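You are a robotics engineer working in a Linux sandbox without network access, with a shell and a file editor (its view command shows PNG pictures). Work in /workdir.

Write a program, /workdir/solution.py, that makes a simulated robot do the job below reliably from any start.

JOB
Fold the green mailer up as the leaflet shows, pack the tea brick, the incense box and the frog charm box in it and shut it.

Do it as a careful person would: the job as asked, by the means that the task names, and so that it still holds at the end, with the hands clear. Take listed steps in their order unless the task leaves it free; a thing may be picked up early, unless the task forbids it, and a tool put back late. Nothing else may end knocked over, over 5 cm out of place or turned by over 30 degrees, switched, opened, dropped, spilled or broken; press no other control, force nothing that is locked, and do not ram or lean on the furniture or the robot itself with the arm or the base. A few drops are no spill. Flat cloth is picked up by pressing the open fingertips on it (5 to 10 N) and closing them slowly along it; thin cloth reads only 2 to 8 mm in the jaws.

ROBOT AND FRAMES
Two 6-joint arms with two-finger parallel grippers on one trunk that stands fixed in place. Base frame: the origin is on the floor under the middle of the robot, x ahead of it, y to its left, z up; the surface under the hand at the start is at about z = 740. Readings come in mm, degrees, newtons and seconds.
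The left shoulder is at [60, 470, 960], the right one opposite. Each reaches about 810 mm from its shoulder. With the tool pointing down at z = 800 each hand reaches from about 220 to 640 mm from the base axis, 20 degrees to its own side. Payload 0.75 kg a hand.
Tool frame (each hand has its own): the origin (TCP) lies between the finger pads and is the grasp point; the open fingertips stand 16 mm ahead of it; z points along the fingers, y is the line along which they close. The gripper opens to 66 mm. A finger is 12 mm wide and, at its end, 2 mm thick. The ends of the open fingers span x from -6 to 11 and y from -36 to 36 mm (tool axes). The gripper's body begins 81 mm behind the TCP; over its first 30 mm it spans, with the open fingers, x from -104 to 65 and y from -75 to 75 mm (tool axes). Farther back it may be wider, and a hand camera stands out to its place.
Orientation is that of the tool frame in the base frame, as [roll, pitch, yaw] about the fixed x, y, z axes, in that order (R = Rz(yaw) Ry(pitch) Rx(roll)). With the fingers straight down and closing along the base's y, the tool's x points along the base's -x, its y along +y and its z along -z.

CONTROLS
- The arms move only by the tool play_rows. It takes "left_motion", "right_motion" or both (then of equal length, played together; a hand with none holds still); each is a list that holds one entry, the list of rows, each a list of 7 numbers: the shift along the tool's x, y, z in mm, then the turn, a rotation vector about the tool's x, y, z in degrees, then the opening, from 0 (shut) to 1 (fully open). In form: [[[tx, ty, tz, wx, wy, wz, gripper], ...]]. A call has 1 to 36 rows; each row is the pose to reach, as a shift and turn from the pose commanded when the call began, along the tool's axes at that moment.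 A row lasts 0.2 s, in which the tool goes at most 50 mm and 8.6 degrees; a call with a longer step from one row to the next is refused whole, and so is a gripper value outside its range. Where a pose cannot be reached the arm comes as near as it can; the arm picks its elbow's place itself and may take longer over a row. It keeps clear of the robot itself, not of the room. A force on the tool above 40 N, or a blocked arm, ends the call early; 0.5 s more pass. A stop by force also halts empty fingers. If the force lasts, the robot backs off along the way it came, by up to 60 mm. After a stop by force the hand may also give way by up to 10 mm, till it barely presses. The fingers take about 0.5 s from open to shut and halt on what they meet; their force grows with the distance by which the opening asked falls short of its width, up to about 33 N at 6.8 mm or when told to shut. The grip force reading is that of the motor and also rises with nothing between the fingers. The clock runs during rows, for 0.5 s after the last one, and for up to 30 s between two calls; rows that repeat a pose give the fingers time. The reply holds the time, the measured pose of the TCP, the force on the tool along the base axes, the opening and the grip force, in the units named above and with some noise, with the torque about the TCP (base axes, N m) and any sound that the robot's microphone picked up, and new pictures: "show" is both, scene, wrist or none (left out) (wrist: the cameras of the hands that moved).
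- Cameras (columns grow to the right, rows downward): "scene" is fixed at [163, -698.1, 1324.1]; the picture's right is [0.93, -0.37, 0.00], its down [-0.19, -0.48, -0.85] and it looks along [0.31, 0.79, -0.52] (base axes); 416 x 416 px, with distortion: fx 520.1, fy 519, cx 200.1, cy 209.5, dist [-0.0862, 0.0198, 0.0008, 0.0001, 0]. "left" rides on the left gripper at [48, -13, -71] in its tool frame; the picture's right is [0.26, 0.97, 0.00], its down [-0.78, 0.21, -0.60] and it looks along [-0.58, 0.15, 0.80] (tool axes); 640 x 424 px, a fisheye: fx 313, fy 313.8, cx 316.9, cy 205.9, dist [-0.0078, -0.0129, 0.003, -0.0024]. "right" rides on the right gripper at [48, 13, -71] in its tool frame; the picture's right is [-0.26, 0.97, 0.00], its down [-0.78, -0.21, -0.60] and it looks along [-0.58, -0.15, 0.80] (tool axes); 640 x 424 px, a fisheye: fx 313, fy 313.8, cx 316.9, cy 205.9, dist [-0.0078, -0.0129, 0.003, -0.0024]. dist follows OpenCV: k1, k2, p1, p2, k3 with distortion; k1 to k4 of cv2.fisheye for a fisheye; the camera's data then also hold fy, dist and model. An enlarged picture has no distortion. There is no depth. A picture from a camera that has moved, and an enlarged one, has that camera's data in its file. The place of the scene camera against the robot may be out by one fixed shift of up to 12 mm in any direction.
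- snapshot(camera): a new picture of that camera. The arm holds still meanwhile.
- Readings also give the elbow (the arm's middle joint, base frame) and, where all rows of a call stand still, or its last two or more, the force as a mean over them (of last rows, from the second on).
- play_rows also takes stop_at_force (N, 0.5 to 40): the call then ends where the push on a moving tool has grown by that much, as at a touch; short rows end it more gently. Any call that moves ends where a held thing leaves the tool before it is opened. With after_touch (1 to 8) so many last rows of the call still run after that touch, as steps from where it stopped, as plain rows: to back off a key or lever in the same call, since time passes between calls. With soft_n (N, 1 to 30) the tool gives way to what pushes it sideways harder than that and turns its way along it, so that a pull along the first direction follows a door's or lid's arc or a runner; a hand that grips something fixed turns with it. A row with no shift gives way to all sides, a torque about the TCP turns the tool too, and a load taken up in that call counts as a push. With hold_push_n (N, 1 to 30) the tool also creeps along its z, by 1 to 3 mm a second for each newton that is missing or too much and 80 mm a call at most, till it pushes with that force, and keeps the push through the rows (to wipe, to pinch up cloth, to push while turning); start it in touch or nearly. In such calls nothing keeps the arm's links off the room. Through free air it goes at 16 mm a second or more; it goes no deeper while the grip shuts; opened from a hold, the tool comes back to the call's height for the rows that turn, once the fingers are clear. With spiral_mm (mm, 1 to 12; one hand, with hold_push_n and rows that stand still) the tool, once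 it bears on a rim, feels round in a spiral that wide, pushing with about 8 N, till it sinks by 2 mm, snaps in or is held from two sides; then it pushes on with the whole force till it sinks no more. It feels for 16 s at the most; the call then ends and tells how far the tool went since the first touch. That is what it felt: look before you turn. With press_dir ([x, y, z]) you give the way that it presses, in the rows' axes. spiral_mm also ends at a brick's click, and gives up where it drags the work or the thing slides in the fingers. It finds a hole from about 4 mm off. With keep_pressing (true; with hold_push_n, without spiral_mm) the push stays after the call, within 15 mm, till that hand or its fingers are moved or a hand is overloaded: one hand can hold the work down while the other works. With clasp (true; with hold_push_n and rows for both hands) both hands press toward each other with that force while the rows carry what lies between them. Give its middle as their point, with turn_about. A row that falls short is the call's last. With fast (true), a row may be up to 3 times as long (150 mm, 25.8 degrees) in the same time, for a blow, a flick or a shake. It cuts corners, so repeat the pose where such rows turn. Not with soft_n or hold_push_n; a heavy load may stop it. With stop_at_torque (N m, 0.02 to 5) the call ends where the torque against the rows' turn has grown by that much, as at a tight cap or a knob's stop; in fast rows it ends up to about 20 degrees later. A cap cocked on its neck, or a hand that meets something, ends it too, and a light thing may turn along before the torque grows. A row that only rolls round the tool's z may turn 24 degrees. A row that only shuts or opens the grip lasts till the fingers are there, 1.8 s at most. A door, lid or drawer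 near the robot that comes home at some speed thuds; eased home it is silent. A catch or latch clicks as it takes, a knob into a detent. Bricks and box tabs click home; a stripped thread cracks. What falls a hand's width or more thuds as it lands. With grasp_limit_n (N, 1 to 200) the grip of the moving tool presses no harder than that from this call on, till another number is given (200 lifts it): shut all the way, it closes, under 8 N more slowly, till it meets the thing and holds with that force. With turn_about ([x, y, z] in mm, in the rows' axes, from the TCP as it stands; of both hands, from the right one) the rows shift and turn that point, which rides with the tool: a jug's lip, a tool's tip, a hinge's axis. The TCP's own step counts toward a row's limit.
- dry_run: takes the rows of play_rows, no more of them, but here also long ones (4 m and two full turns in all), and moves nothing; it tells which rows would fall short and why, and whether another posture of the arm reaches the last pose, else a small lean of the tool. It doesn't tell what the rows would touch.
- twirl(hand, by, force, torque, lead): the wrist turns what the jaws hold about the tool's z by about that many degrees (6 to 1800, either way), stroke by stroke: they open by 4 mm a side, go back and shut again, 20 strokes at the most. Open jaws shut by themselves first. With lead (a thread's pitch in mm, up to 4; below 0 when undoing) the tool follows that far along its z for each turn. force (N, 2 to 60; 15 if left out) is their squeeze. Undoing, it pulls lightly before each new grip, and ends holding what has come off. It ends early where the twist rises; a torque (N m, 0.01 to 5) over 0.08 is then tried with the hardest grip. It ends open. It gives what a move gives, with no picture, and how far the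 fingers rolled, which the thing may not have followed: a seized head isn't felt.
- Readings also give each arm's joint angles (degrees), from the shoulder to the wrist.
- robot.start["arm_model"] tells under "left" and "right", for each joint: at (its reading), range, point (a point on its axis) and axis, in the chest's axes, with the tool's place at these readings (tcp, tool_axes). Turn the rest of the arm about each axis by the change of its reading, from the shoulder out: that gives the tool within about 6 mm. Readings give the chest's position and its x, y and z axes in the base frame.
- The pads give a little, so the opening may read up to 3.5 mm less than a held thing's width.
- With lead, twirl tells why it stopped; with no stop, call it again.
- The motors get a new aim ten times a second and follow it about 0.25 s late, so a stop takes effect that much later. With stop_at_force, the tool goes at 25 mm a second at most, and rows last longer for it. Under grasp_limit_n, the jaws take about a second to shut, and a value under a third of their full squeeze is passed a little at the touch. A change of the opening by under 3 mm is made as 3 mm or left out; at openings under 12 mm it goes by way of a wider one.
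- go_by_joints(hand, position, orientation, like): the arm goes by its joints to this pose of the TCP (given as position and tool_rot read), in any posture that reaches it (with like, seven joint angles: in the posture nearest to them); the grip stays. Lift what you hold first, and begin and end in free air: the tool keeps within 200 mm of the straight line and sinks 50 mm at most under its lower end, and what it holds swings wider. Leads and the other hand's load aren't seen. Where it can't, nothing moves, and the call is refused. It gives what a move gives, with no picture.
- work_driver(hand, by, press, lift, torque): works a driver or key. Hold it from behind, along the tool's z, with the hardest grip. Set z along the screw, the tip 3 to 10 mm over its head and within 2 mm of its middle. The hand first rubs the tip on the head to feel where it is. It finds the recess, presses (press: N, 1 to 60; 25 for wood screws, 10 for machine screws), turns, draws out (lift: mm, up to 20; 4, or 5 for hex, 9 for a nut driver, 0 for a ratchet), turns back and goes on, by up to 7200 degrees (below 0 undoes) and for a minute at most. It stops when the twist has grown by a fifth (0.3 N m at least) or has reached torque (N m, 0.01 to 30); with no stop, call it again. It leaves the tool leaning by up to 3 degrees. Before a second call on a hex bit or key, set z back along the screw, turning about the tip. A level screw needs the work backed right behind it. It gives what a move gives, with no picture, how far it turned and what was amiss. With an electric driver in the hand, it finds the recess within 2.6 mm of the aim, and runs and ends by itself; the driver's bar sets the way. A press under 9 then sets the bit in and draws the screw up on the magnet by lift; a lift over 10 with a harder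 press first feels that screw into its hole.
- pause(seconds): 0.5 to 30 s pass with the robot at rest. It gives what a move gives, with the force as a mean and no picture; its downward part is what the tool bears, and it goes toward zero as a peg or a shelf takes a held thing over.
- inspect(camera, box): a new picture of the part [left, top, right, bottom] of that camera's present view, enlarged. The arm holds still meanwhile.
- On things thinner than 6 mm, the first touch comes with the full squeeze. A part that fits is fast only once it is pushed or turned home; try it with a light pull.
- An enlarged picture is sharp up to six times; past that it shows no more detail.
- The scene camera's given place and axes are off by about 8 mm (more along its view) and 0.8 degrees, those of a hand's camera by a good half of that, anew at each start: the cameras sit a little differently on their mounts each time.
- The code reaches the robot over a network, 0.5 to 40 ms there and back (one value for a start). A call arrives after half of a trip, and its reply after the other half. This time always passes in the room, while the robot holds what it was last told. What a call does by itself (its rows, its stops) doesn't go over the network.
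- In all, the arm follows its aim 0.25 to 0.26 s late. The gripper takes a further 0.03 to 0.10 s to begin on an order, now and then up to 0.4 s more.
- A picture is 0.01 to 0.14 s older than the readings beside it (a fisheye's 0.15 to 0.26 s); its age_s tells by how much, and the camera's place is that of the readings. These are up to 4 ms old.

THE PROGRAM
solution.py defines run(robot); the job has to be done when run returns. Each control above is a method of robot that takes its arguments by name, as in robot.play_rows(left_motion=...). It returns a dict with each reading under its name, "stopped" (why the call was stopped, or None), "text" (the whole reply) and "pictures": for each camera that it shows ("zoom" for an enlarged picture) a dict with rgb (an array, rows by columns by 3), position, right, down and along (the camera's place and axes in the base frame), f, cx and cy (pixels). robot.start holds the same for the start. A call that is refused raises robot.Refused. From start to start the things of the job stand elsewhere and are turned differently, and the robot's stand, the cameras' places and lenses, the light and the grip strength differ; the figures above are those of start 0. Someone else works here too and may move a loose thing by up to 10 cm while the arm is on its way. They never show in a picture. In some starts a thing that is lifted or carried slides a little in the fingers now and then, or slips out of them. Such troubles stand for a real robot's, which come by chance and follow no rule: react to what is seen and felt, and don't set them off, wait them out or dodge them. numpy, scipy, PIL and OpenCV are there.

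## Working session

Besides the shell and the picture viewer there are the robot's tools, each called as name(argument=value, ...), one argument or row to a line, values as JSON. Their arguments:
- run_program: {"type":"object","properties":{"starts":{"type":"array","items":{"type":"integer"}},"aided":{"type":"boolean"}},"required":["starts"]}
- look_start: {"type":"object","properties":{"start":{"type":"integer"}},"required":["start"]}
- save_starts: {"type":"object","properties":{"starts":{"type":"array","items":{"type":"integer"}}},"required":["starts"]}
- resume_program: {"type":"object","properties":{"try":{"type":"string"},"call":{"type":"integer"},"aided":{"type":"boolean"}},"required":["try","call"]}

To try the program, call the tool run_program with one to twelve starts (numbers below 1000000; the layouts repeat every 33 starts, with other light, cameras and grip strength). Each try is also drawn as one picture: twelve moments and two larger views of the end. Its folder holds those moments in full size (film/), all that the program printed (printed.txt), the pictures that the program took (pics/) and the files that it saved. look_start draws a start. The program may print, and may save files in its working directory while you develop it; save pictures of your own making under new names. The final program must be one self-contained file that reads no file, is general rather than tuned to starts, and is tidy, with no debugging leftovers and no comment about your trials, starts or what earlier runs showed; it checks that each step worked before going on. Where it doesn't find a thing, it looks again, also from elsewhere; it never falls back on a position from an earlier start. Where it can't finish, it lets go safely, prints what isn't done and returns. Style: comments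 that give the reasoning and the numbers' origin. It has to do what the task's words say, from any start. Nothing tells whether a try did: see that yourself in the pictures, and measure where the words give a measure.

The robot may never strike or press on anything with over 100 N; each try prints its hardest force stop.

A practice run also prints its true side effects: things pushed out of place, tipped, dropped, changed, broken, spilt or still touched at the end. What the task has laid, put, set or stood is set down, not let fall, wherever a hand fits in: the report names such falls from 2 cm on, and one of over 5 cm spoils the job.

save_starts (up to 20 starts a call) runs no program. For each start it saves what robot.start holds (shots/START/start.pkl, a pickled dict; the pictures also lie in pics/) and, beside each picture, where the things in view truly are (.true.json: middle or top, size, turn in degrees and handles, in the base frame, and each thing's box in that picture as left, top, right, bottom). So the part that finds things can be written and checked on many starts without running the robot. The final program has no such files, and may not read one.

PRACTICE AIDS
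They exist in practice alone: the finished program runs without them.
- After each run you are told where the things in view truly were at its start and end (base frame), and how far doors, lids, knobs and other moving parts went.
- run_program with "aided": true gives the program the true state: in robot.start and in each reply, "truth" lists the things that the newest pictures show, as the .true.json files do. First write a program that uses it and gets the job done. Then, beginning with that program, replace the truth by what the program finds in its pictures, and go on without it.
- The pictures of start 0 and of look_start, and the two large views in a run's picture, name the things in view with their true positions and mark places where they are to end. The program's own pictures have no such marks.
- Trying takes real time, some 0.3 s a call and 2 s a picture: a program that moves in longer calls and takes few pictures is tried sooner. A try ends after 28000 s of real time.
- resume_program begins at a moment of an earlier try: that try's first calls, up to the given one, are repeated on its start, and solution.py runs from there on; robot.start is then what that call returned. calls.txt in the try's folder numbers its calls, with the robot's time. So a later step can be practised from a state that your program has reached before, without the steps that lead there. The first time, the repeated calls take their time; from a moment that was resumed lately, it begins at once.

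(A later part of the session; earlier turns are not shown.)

View /workdir/runs/084_start1/film.png

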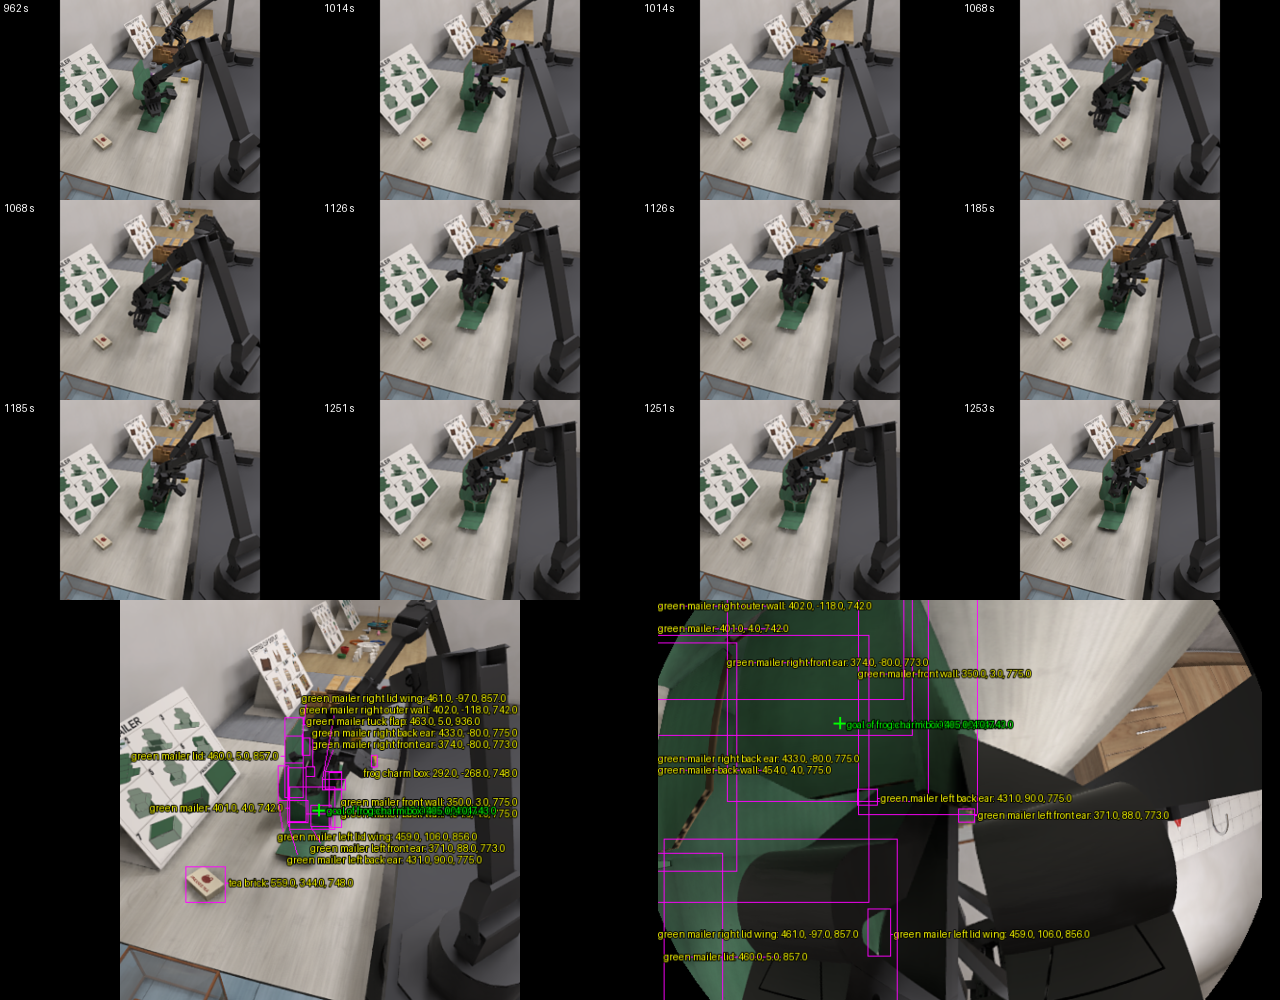

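```bash
cd /workdir
cd src && cat > t3.py <<'EOF'
def trial(b):
    b.mailer=Mailer(*SQUARE_PLACE,{'front':90,'back':85,'lid':0,'tuck':15,**{(w+' ear',s):90 for w in('front','back') for s in(1,-1)}}); b.station=SQUARE_PLACE
    cloud=b.mailer.cloud([k for k in PANELS if k not in('lid','tuck',('wing',1))])
    for at,g,ts in (((-12,80,56),.25,[(t,l) for t in(0,-6,-12) for l in(28,35,42)]),((38,85,9),.14,[(t,l) for t in(-30,-38,-44) for l in(0,8)])):
        for t,l in ts:
            p=Pose(at,turn(t*Y)@upright(180,0,l),g); a=b.to_base(p); P=hand_points(*a,g)
            print(t,l,'lid %.0f deck %.0f low %.0f'%(hand_distance(*a,g,cloud),deck_distance(P),P[-len(BODY_POINTS):,2].min()-TABLE),[(fm(q),round(b.own.ease(q))) for q in b.own.postures(*a)])
EOF
L=1 python3 dry.py t3.py
```

```text
0 28 lid 14 deck 92 low 97 [('42 31 100 38 35 -167', 23), ('42 31 100 -142 -35 13', 35)]
0 35 lid 13 deck 90 low 83 [('40 31 104 -126 -33 -4', 33)]
0 42 lid 13 deck 88 low 69 [('37 32 108 72 34 158', 32), ('37 32 108 -108 -34 -22', 34)]
-6 28 lid 21 deck 81 low 93 [('44 29 104 37 27 -168', 22), ('44 29 104 -143 -27 12', 27)]
-6 35 lid 21 deck 80 low 79 [('41 29 108 59 26 169', 21), ('41 29 108 -121 -26 -11', 26)]
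-6 42 lid 21 deck 80 low 65 [('39 30 111 79 29 147', 29), ('39 30 111 -101 -29 -33', 29)]
-12 28 lid 30 deck 71 low 89 [('46 28 108 36 19 -169', 19), ('46 28 108 -144 -19 11', 19)]
-12 35 lid 29 deck 71 low 75 [('43 28 111 67 19 159', 19), ('43 28 111 -113 -19 -21', 19)]
-12 42 lid 28 deck 71 low 61 [('41 29 114 91 24 133', 24), ('41 29 114 -89 -24 -47', 24)]
-30 0 lid 14 deck 81 low 46 [('56 43 90 -43 37 -91', 37), ('56 43 90 137 -37 89', 37)]
-30 8 lid 12 deck 80 low 42 [('53 40 97 -48 25 -88', 25), ('53 40 97 132 -25 92', 25)]
-38 0 lid 28 deck 78 low 23 [('58 43 94 -60 37 -74', 37), ('58 43 94 120 -37 106', 37)]
-38 8 lid 26 deck 76 low 20 [('56 41 101 -73 27 -63', 27), ('56 41 101 107 -27 117', 27)]
-44 0 lid 38 deck 80 low 6 [('60 44 96 -72 39 -61', 39), ('60 44 96 108 -39 119', 39)]
-44 8 lid 36 deck 80 low 3 [('58 42 103 -87 31 -48', 31), ('58 42 103 93 -31 132', 31)]
layout 1 ok cpu 0 sim 0 calls 0
```

```bash
cd /workdir && ls && wc -l src/*.py
```

```text
__pycache__
dev
pics
runs
shots
solution.py
src
start0
tmp
    72 src/a_math.py
   165 src/b_arm.py
   138 src/c_card.py
   174 src/d_see.py
    48 src/dry.py
   285 src/e_move.py
    33 src/f_job.py
   441 src/g_fold.py
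    86 src/h_shut.py
   186 src/i_pack.py
   147 src/j_plan.py
    17 src/k_look.py
     6 src/t1.py
     5 src/t2.py
     7 src/t3.py
    79 src/z_dev.py
  1889 total
```

```bash
cd /workdir/src && cat a_math.py b_arm.py c_card.py
```

```text
import itertools
import re

import cv2
import numpy as np
from scipy.optimize import least_squares
from scipy.spatial import KDTree
from scipy.spatial.transform import Rotation

# Units are mm, degrees and newtons throughout.
X, Y, UP = np.eye(3)
NONE = np.zeros(3)
TABLE, TABLE_EDGE = 740.0, 250  # the height of its top, and an x beyond which there is sure to be table


class Trouble(Exception):
    """A step did not work; the text says what is amiss."""


def vec(*numbers):
    return np.array(numbers, float)


def sin(angle):
    return np.sin(np.radians(angle))


def cos(angle):
    return np.cos(np.radians(angle))


def atan2(y, x):
    return np.degrees(np.arctan2(y, x))


def wrap(angle):
    return (angle + 180) % 360 - 180


def norm(v):
    return float(np.linalg.norm(v))


def turn(vector):
    return Rotation.from_rotvec(np.radians(vector)).as_matrix()


def turn_of(matrix):
    return np.degrees(Rotation.from_matrix(matrix).as_rotvec())


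def ry(angle):
    c, s = cos(angle), sin(angle)
    return np.array([[c, 0, s], [0, 1, 0], [-s, 0, c]])


def rz(angle):
    c, s = cos(angle), sin(angle)
    return np.array([[c, -s, 0], [s, c, 0], [0, 0, 1]])


def upright(yaw, lean_x=0, lean_y=0):
    """A tool that points down with its camera looking toward `yaw` (it closes across that way),
    then leant so that the wrist goes toward +x and +y by the given angles."""
    return turn([-lean_y, lean_x, 0]) @ rz(yaw) @ ry(180)


def steps(first, last, most):
    """Values after `first` up to `last`, at most `most` apart."""
    return np.linspace(first, last, int(np.ceil(abs(last - first) / most - 1e-9)) + 1)[1:]


# ---------------------------------------------------------------------------------------------------------------
# Arms and hands

# The hand in its tool frame, measured in the cameras' pictures. A finger tapers: for each z, its least and
# greatest x and its thickness. The blocks are the finger rail, the motor, the two cameras and the wrist.
TIP = vec(3.5, 0, 16)
FINGER = np.array([(-72, -23, 24, 31), (-62, -23, 24, 31), (-50, -31, 32, 27), (-41, -27, 28, 26), (-29, -22, 21, 23),
                   (-14, -14.5, 16, 16.5), (4, -6, 11, 8), (10, -2.5, 8, 4.5), (16, .5, 6.5, 1.5)])
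BLOCKS = np.array([[(-30, -79, -98), (30, 79, -72)], [(-42, -36, -135), (35, 36, -72)],
                   [(35, -24, -92), (63, 24, -70)], [(-118, -23, -130), (-75, 23, -97)],
                   [(-85, -20, -136), (-40, 20, -110)], [(-30, -30, -230), (30, 30, -135)]], float)
# The trunk's deck overhangs the near edge of the table: how far it juts out, and its lower and upper side.
DECK = (175, 815, 855)


def block_points(low, high, spacing=12):
    axes = [np.linspace(a, b, int((b - a) / spacing) + 2) for a, b in zip(low, high)]
    points = np.stack(np.meshgrid(*axes, indexing='ij'), -1).reshape(-1, 3)
    return points[((points == low) | (points == high)).any(1)]


BODY_POINTS = np.vstack([block_points(*block) for block in BLOCKS])
FINGER_POINTS = np.array([(x, y, z) for z, a, b, t in FINGER for x in np.linspace(a, b, 4) for y in (0, t / 2, t)])


def hand_points(tcp, axes, grip):
    finger = FINGER_POINTS + 33 * grip * Y
    return np.vstack([finger, finger * [1, -1, 1], BODY_POINTS]) @ axes.T + tcp


def hand_distance(tcp, axes, grip, points):
    """How near the given points come to a hand; 0 where one is inside it, and 50 at most."""
    local = (points - tcp) @ axes
    local = local[(np.abs(local + (28, 0, 107)) < (140, 130, 173)).all(1)]
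    if not len(local):
        return 50.0
    outside = np.maximum(np.abs(local - BLOCKS.mean(1)[:, None]) - np.diff(BLOCKS, axis=1) / 2, 0)
    body = np.sqrt(np.einsum('bpk,bpk->bp', outside, outside).min())
    x, y, z = local[:, 0], np.abs(local[:, 1]) - 33 * grip, local[:, 2]
    low, high, thick = (np.interp(z, FINGER[:, 0], FINGER[:, k]) for k in (1, 2, 3))
    gaps = np.c_[.9 * np.maximum(low - x, x - high), np.maximum(-y, .9 * (y - thick)), np.maximum(z - 16, -72 - z)]
    return min(body, np.linalg.norm(np.maximum(gaps, 0), axis=1).min(), 50.0)


def deck_distance(points):
    front, low, high = DECK
    above = np.maximum(points[:, 2] - high, low - points[:, 2])
    return np.hypot(np.maximum(points[:, 0] - front, 0), np.maximum(above, 0)).min()


def leaflet_distance(points):
    """The leaflet leans back by 30 degrees behind the work, so the hands keep on this side of such a plane."""
    return ((580 - points[:, 0]) * cos(30) + (points[:, 2] - TABLE) * sin(30)).min()


def clutter_distance(points):
    """Other people's things stand at the table's two ends, up to 130 mm high."""
    return np.maximum(330 - np.abs(points[:, 1]), points[:, 2] - TABLE - 130).min()


class Arm:
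    """One arm: its kinematics, its calibration and what it was last told."""

    REAL = [0, 1, 3, 4, 5, 6]  # the third of the seven joints listed is fixed

    def __init__(self, start, name):
        model = start['arm_model'][name]
        points = np.array(model['point'])[self.REAL]
        self.name, self.sign = name, 1 if name == 'left' else -1
        self.limits = np.array(model['range'])[self.REAL]
        self.shoulder = points[1] + np.round(start['chest position'])
        upper = points[2] - points[1]
        self.upper, self.fore = norm(upper), norm(points[4] - points[2])
        self.reach = norm(model['tcp'] - points[4])
        self.kink = atan2(norm(upper[:2]), upper[2]) - model['at'][1]
        # What the readings are off by: six joint zeros, the arm's foot, the camera's place and its turn.
        self.errors = np.zeros(15)
        self.read(start)
        self.goal, self.sent = self.q.copy(), self.q.copy()
        self.grip, self.push = self.gap / 66, NONE
        self.load = None  # the item that it carries

    def chain(self, q):
        """TCP, tool axes, and a point and the axis of each joint."""
        waist = rz(-self.sign * q[0])
        forearm = waist @ ry(q[1] + q[2])
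        rolled = forearm @ rz(-self.sign * q[3])
        tool = rolled @ ry(q[4]) @ rz(-self.sign * q[5])
        elbow = self.shoulder + self.upper * waist @ vec(sin(q[1] + self.kink), 0, cos(q[1] + self.kink))
        wrist = elbow + self.fore * forearm[:, 2]
        points = np.array([self.shoulder, self.shoulder, elbow, wrist, wrist, wrist])
        axes = np.array([-self.sign * UP, waist[:, 1], waist[:, 1], -self.sign * forearm[:, 2], rolled[:, 1],
                         -self.sign * tool[:, 2]])
        return wrist + self.reach * tool[:, 2], tool, points, axes

    def jacobian(self, q):
        tcp, _, points, axes = self.chain(q)
        return np.vstack([np.radians(np.cross(axes, tcp - points).T), axes.T])

    def read(self, reply):
        """Take the readings over. The pose is given more finely than the joints, so it refines them."""
        if self.name + '_position' not in reply:
            return
        q = np.array(reply[self.name + '_joint angles'])[self.REAL]
        tcp, tool = self.chain(q)[:2]
        seen = Rotation.from_euler('xyz', reply[self.name + '_tool_rot'], degrees=True).as_matrix()
        miss = np.r_[reply[self.name + '_position'] - tcp, turn_of(seen @ tool.T)]
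        weight = vec(10, 10, 10, 20, 20, 20)
        system = np.vstack([self.jacobian(q) * weight[:, None], 30 * np.eye(6)])
        self.q = q + np.linalg.lstsq(system, np.r_[miss * weight, np.zeros(6)], rcond=None)[0]
        self.gap = reply[self.name + '_finger_gap']
        self.force = np.array(reply[self.name + '_wrist_force'])

    def pose(self, q, errors=None):
        """Where the TCP and its axes truly are when the joints read q."""
        errors = self.errors if errors is None else errors
        tcp, tool = self.chain(q + errors[:6])[:2]
        return tcp + errors[6:9], tool

    def postures(self, tcp, tool):
        """The joint readings that give this true pose: none, or the wrist bent either way."""
        to_wrist = tcp - self.errors[6:9] - self.reach * tool[:, 2] - self.shoulder
        span, bearing = norm(to_wrist), atan2(to_wrist[1], to_wrist[0])
        if span > self.upper + self.fore - 2 or span < 100:
            return []
        slope = atan2(norm(to_wrist[:2]), to_wrist[2])
        upper = slope - np.degrees(np.arccos((self.upper ** 2 + span ** 2 - self.fore ** 2) / (2 * self.upper * span)))
        fore = slope + np.degrees(np.arccos((self.fore ** 2 + span ** 2 - self.upper ** 2) / (2 * self.fore * span)))
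        rest = (rz(bearing) @ ry(fore)).T @ tool
        roll, bend = atan2(rest[1, 2], rest[0, 2]), atan2(norm(rest[:2, 2]), rest[2, 2])
        spin = atan2(rest[2, 1], -rest[2, 0])
        found = [vec(-self.sign * bearing, upper - self.kink, fore - upper + self.kink, -self.sign * wrap(roll + half),
                     way * bend, -self.sign * wrap(spin + half)) - self.errors[:6] for half, way in ((0, 1), (180, -1))]
        return [q for q in found if self.margin(q) > 1]

    def margin(self, q):
        return min((q - self.limits[:, 0]).min(), (self.limits[:, 1] - q).min())

    def ease(self, q):
        """Degrees to spare before a joint's stop, or the stretched elbow or wrist, where control gets poor."""
        return min(self.margin(q) + 15, abs(q[4]), q[2] - self.kink)

    def command(self, q, heading):
        """The joints to ask for so that the soft arm is at q and exerts self.push, its joints going the ways `heading`.

        Sag, friction band and stiffness (N m per degree) are fitted to the gap between commands and readings.
        """
        tcp, _, points, axes = self.chain(q)
        at_wrist, at_tcp = (-(np.cross(p - points, UP) * axes).sum(1) for p in (points[4], tcp))
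        sag = vec(0, -1.22 * at_wrist[1] / 400, -.33 * at_wrist[2] / 250, -.0023 * at_tcp[3], -.001 * at_tcp[4], 0)
        band = vec(.18, 1.05 * at_wrist[1] / 400, .4 * at_wrist[2] / 250, .15, .25, .15)
        torque = np.cross(axes, tcp - points) @ self.push / 1000
        # Under load the friction is less sure, so a lead that would take from the push is left out.
        heading = np.where(heading * torque < -.3, 0, heading)
        return q + sag + band * heading + torque / vec(2.6, 3.8, 6.2, 1.1, 2.2, .5)

    def camera(self, picture, q, errors=None):
        """A picture of the hand's camera, with the camera put where it truly was."""
        errors = self.errors if errors is None else errors
        (read_at, read_axes), (at, axes) = self.chain(q)[:2], self.pose(q, errors)
        change = axes @ turn(errors[12:]) @ read_axes.T
        place = at + axes @ (read_axes.T @ (picture['position'] - read_at) + errors[9:12])
        return dict(picture, position=place, **{k: change @ picture[k] for k in ('right', 'down', 'along')})


# ---------------------------------------------------------------------------------------------------------------
# The mailer
#
# Its frame has the origin on the table under the middle of the base, x toward the lid and y to the left. The
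# die-cut was measured in enlarged pictures of the flat blank. The card is 3 mm thick and hinges about its middle.

CARD = 3.0
WALL, LID, TUCK, TUCK_END = 50.5, 117.6, 215.0, 277.7  # creases and end along x
EAR, WING, SIDE, TOP, INNER, INNER_END = 84.9, 77.1, 88.3, 155.2, 162.1, 228.1  # and along y
SIDE_CREASES = [('side', 1), ('top', 1), ('inner', 1)]
# Where the mailer is worked on (x, y, yaw): aslant while it is flat and long, then square before the robot.
SLANT_PLACES, SQUARE_PLACE = [(350, -8, 45), (350, 8, -45)], (396, 0, 0)
BASE_POINTS = [(6, -40), (6, -20), (0, -40), (0, -20), (0, -55)]


def both(half):
    return half + [(x, -y) for x, y in half[::-1]]


def mirrored(outline, x=1, y=1):
    return [(a * x, b * y) for a, b in outline][::x * y]


def die_cut():
    """For each panel: the one it hangs on, the way from that to it, its crease's distance that way, its outline."""
    ear = [(116, EAR), (114.6, 106.7), (99.8, 132.1), (58, 132.1), (54.1, 128.2), (53.8, EAR)]
    wing = [(210.2, WING), (189.2, 135.8), (162, 135.8), (138.9, 115.7), (126.6, 99.5), (121.3, 85.1), (120.3, WING)]
    panels = {
        'base': (None, X, 0, both([(WALL, SIDE), (-WALL, SIDE)])),
        'front': ('base', -X, WALL, both([(-WALL, 86), (-117.8, 86), (-117.8, 10.8), (-110, 7.7), (-107, 2)])),
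        'back': ('base', X, WALL, both([(LID, 86), (WALL, 86)])),
        'lid': ('back', X, LID, both([(TUCK, 78.1), (LID, 78.1)])),
        'tuck': ('lid', X, TUCK, both([(TUCK_END, 51.1), (274.6, 61.4), (266.3, 69.6), (255.8, 72.8), (TUCK, 72.8)]))}
    for s in (1, -1):
        panels['front ear', s] = ('front', s * Y, EAR, mirrored(ear, -1, s))
        panels['back ear', s] = ('back', s * Y, EAR, mirrored(ear, 1, s))
        panels['wing', s] = ('lid', s * Y, WING, mirrored(wing, 1, s))
        panels['side', s] = ('base', s * Y, SIDE, mirrored([(52, SIDE), (52, TOP), (-52, TOP), (-52, SIDE)], 1, s))
        panels['top', s] = (('side', s), s * Y, TOP, mirrored([(48, TOP), (48, INNER), (-48, INNER), (-48, TOP)], 1, s))
        panels['inner', s] = (('top', s), s * Y, INNER, mirrored(
            [(48, INNER), (45, INNER_END), (9, INNER_END), (8, 231.2), (-8, 231.2), (-9, INNER_END), (-45, INNER_END),
             (-48, INNER)], 1, s))
    return {name: (parent, way, crease, np.c_[outline, np.full(len(outline), CARD / 2)])
            for name, (parent, way, crease, outline) in panels.items()}


def fill(outline, spacing=7):
    """Points over a flat panel and along its edges."""
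    low, high = outline.min(0), outline.max(0)
    contour = outline[:, :2].astype(np.float32)
    inside = [(x, y, CARD / 2) for x in np.arange(low[0], high[0], spacing) for y in np.arange(low[1], high[1], spacing)
              if cv2.pointPolygonTest(contour, (x, y), False) > 0]
    edges = [np.linspace(a, b, int(norm(b - a) / spacing) + 2) for a, b in zip(outline, np.roll(outline, -1, 0))]
    return np.vstack([np.reshape(inside, (-1, 3))] + edges)


PANELS = die_cut()
PANEL_POINTS = {name: fill(panel[3]) for name, panel in PANELS.items()}


def folded(folds, axes=np.eye(3), shift=NONE):
    """For each panel the turn and shift that take it from the flat blank to its place."""
    placed = {None: (axes, shift)}
    for name, (parent, way, crease, _) in PANELS.items():
        axes, shift = placed[parent]
        hinge, fold = way * crease + UP * CARD / 2, turn(np.cross(way, UP) * folds.get(name, 0))
        placed[name] = axes @ fold, shift + axes @ (hinge - fold @ hinge)
    return placed


def set_after(angle):
    """Where a crease comes to rest after being bent this far: it keeps a good half, beyond the first 10 degrees."""
    return .57 * max(angle - 10, 0)


class Flap:
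    """Creases that are bent together, and the point of a panel's cut edge by which they are worked."""

    def __init__(self, creases, panel, edge):
        self.creases, self.panel, self.edge = creases, panel, edge
        self.way = PANELS[panel][1]

    def along(self, angle):
        """The way from the crease to the edge, when the flap is bent by `angle`."""
        return self.way * cos(angle) + UP * sin(angle)

    def tool(self, stance, lean):
        """A hand that leans the flap's way. The stance tells how far it looks, and leans, to the left of that."""
        look, aside = stance
        return turn(np.cross(UP, self.way) * lean) @ rz(atan2(self.way[1], self.way[0])) @ upright(look, 0, aside)


class Mailer:
    """Where the mailer lies and how far each crease is folded."""

    def __init__(self, x, y, yaw, folds=()):
        self.x, self.y, self.yaw = x, y, yaw
        self.folds = {**dict.fromkeys(PANELS, 0.0), **dict(folds)}

    @property
    def origin(self):
        return vec(self.x, self.y, TABLE)

    def changed(self, changes):
        """A copy with other values for 'x', 'y', 'yaw' or folds."""
        place = [changes.get(k, getattr(self, k)) for k in ('x', 'y', 'yaw')]
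        return Mailer(*place, {name: changes.get(name, fold) for name, fold in self.folds.items()})

    def value(self, key):
        return self.folds[key] if key in self.folds else getattr(self, key)

    def placements(self):
        return folded(self.folds, rz(self.yaw), self.origin)

    def cloud(self, without=()):
        placed = self.placements()
        return np.vstack([points @ placed[name][0].T + placed[name][1] for name, points in PANEL_POINTS.items()
                          if name not in without] + [np.zeros((0, 3))])


ASIDE = (0, 12, -12, 24, -24)
STANCES = list(itertools.product((90, -90), ASIDE))  # in which the jaws close across a flap's edge
FRONT_FLAP = Flap(['front'], 'front', (-117.8, 45))
TUCK_FLAP = Flap(['tuck'], 'tuck', (TUCK_END, 20))
INNER_FLAP = Flap([('top', 1)], ('inner', 1), (22, INNER_END))


class Item:
    """One of the three small boxes. Its yaw is that of its long side; the jaws close across that."""

    def __init__(self, name, length, width, height):
        self.name, self.size = name, vec(length, width, height)
        self.at, self.yaw = None, 0.  # the middle of its underside, in the base frame

    def cloud(self):
        half = self.size * (.5, .5, 0)
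        return block_points(-half, self.size - half, 8) @ rz(self.yaw).T + self.at
```

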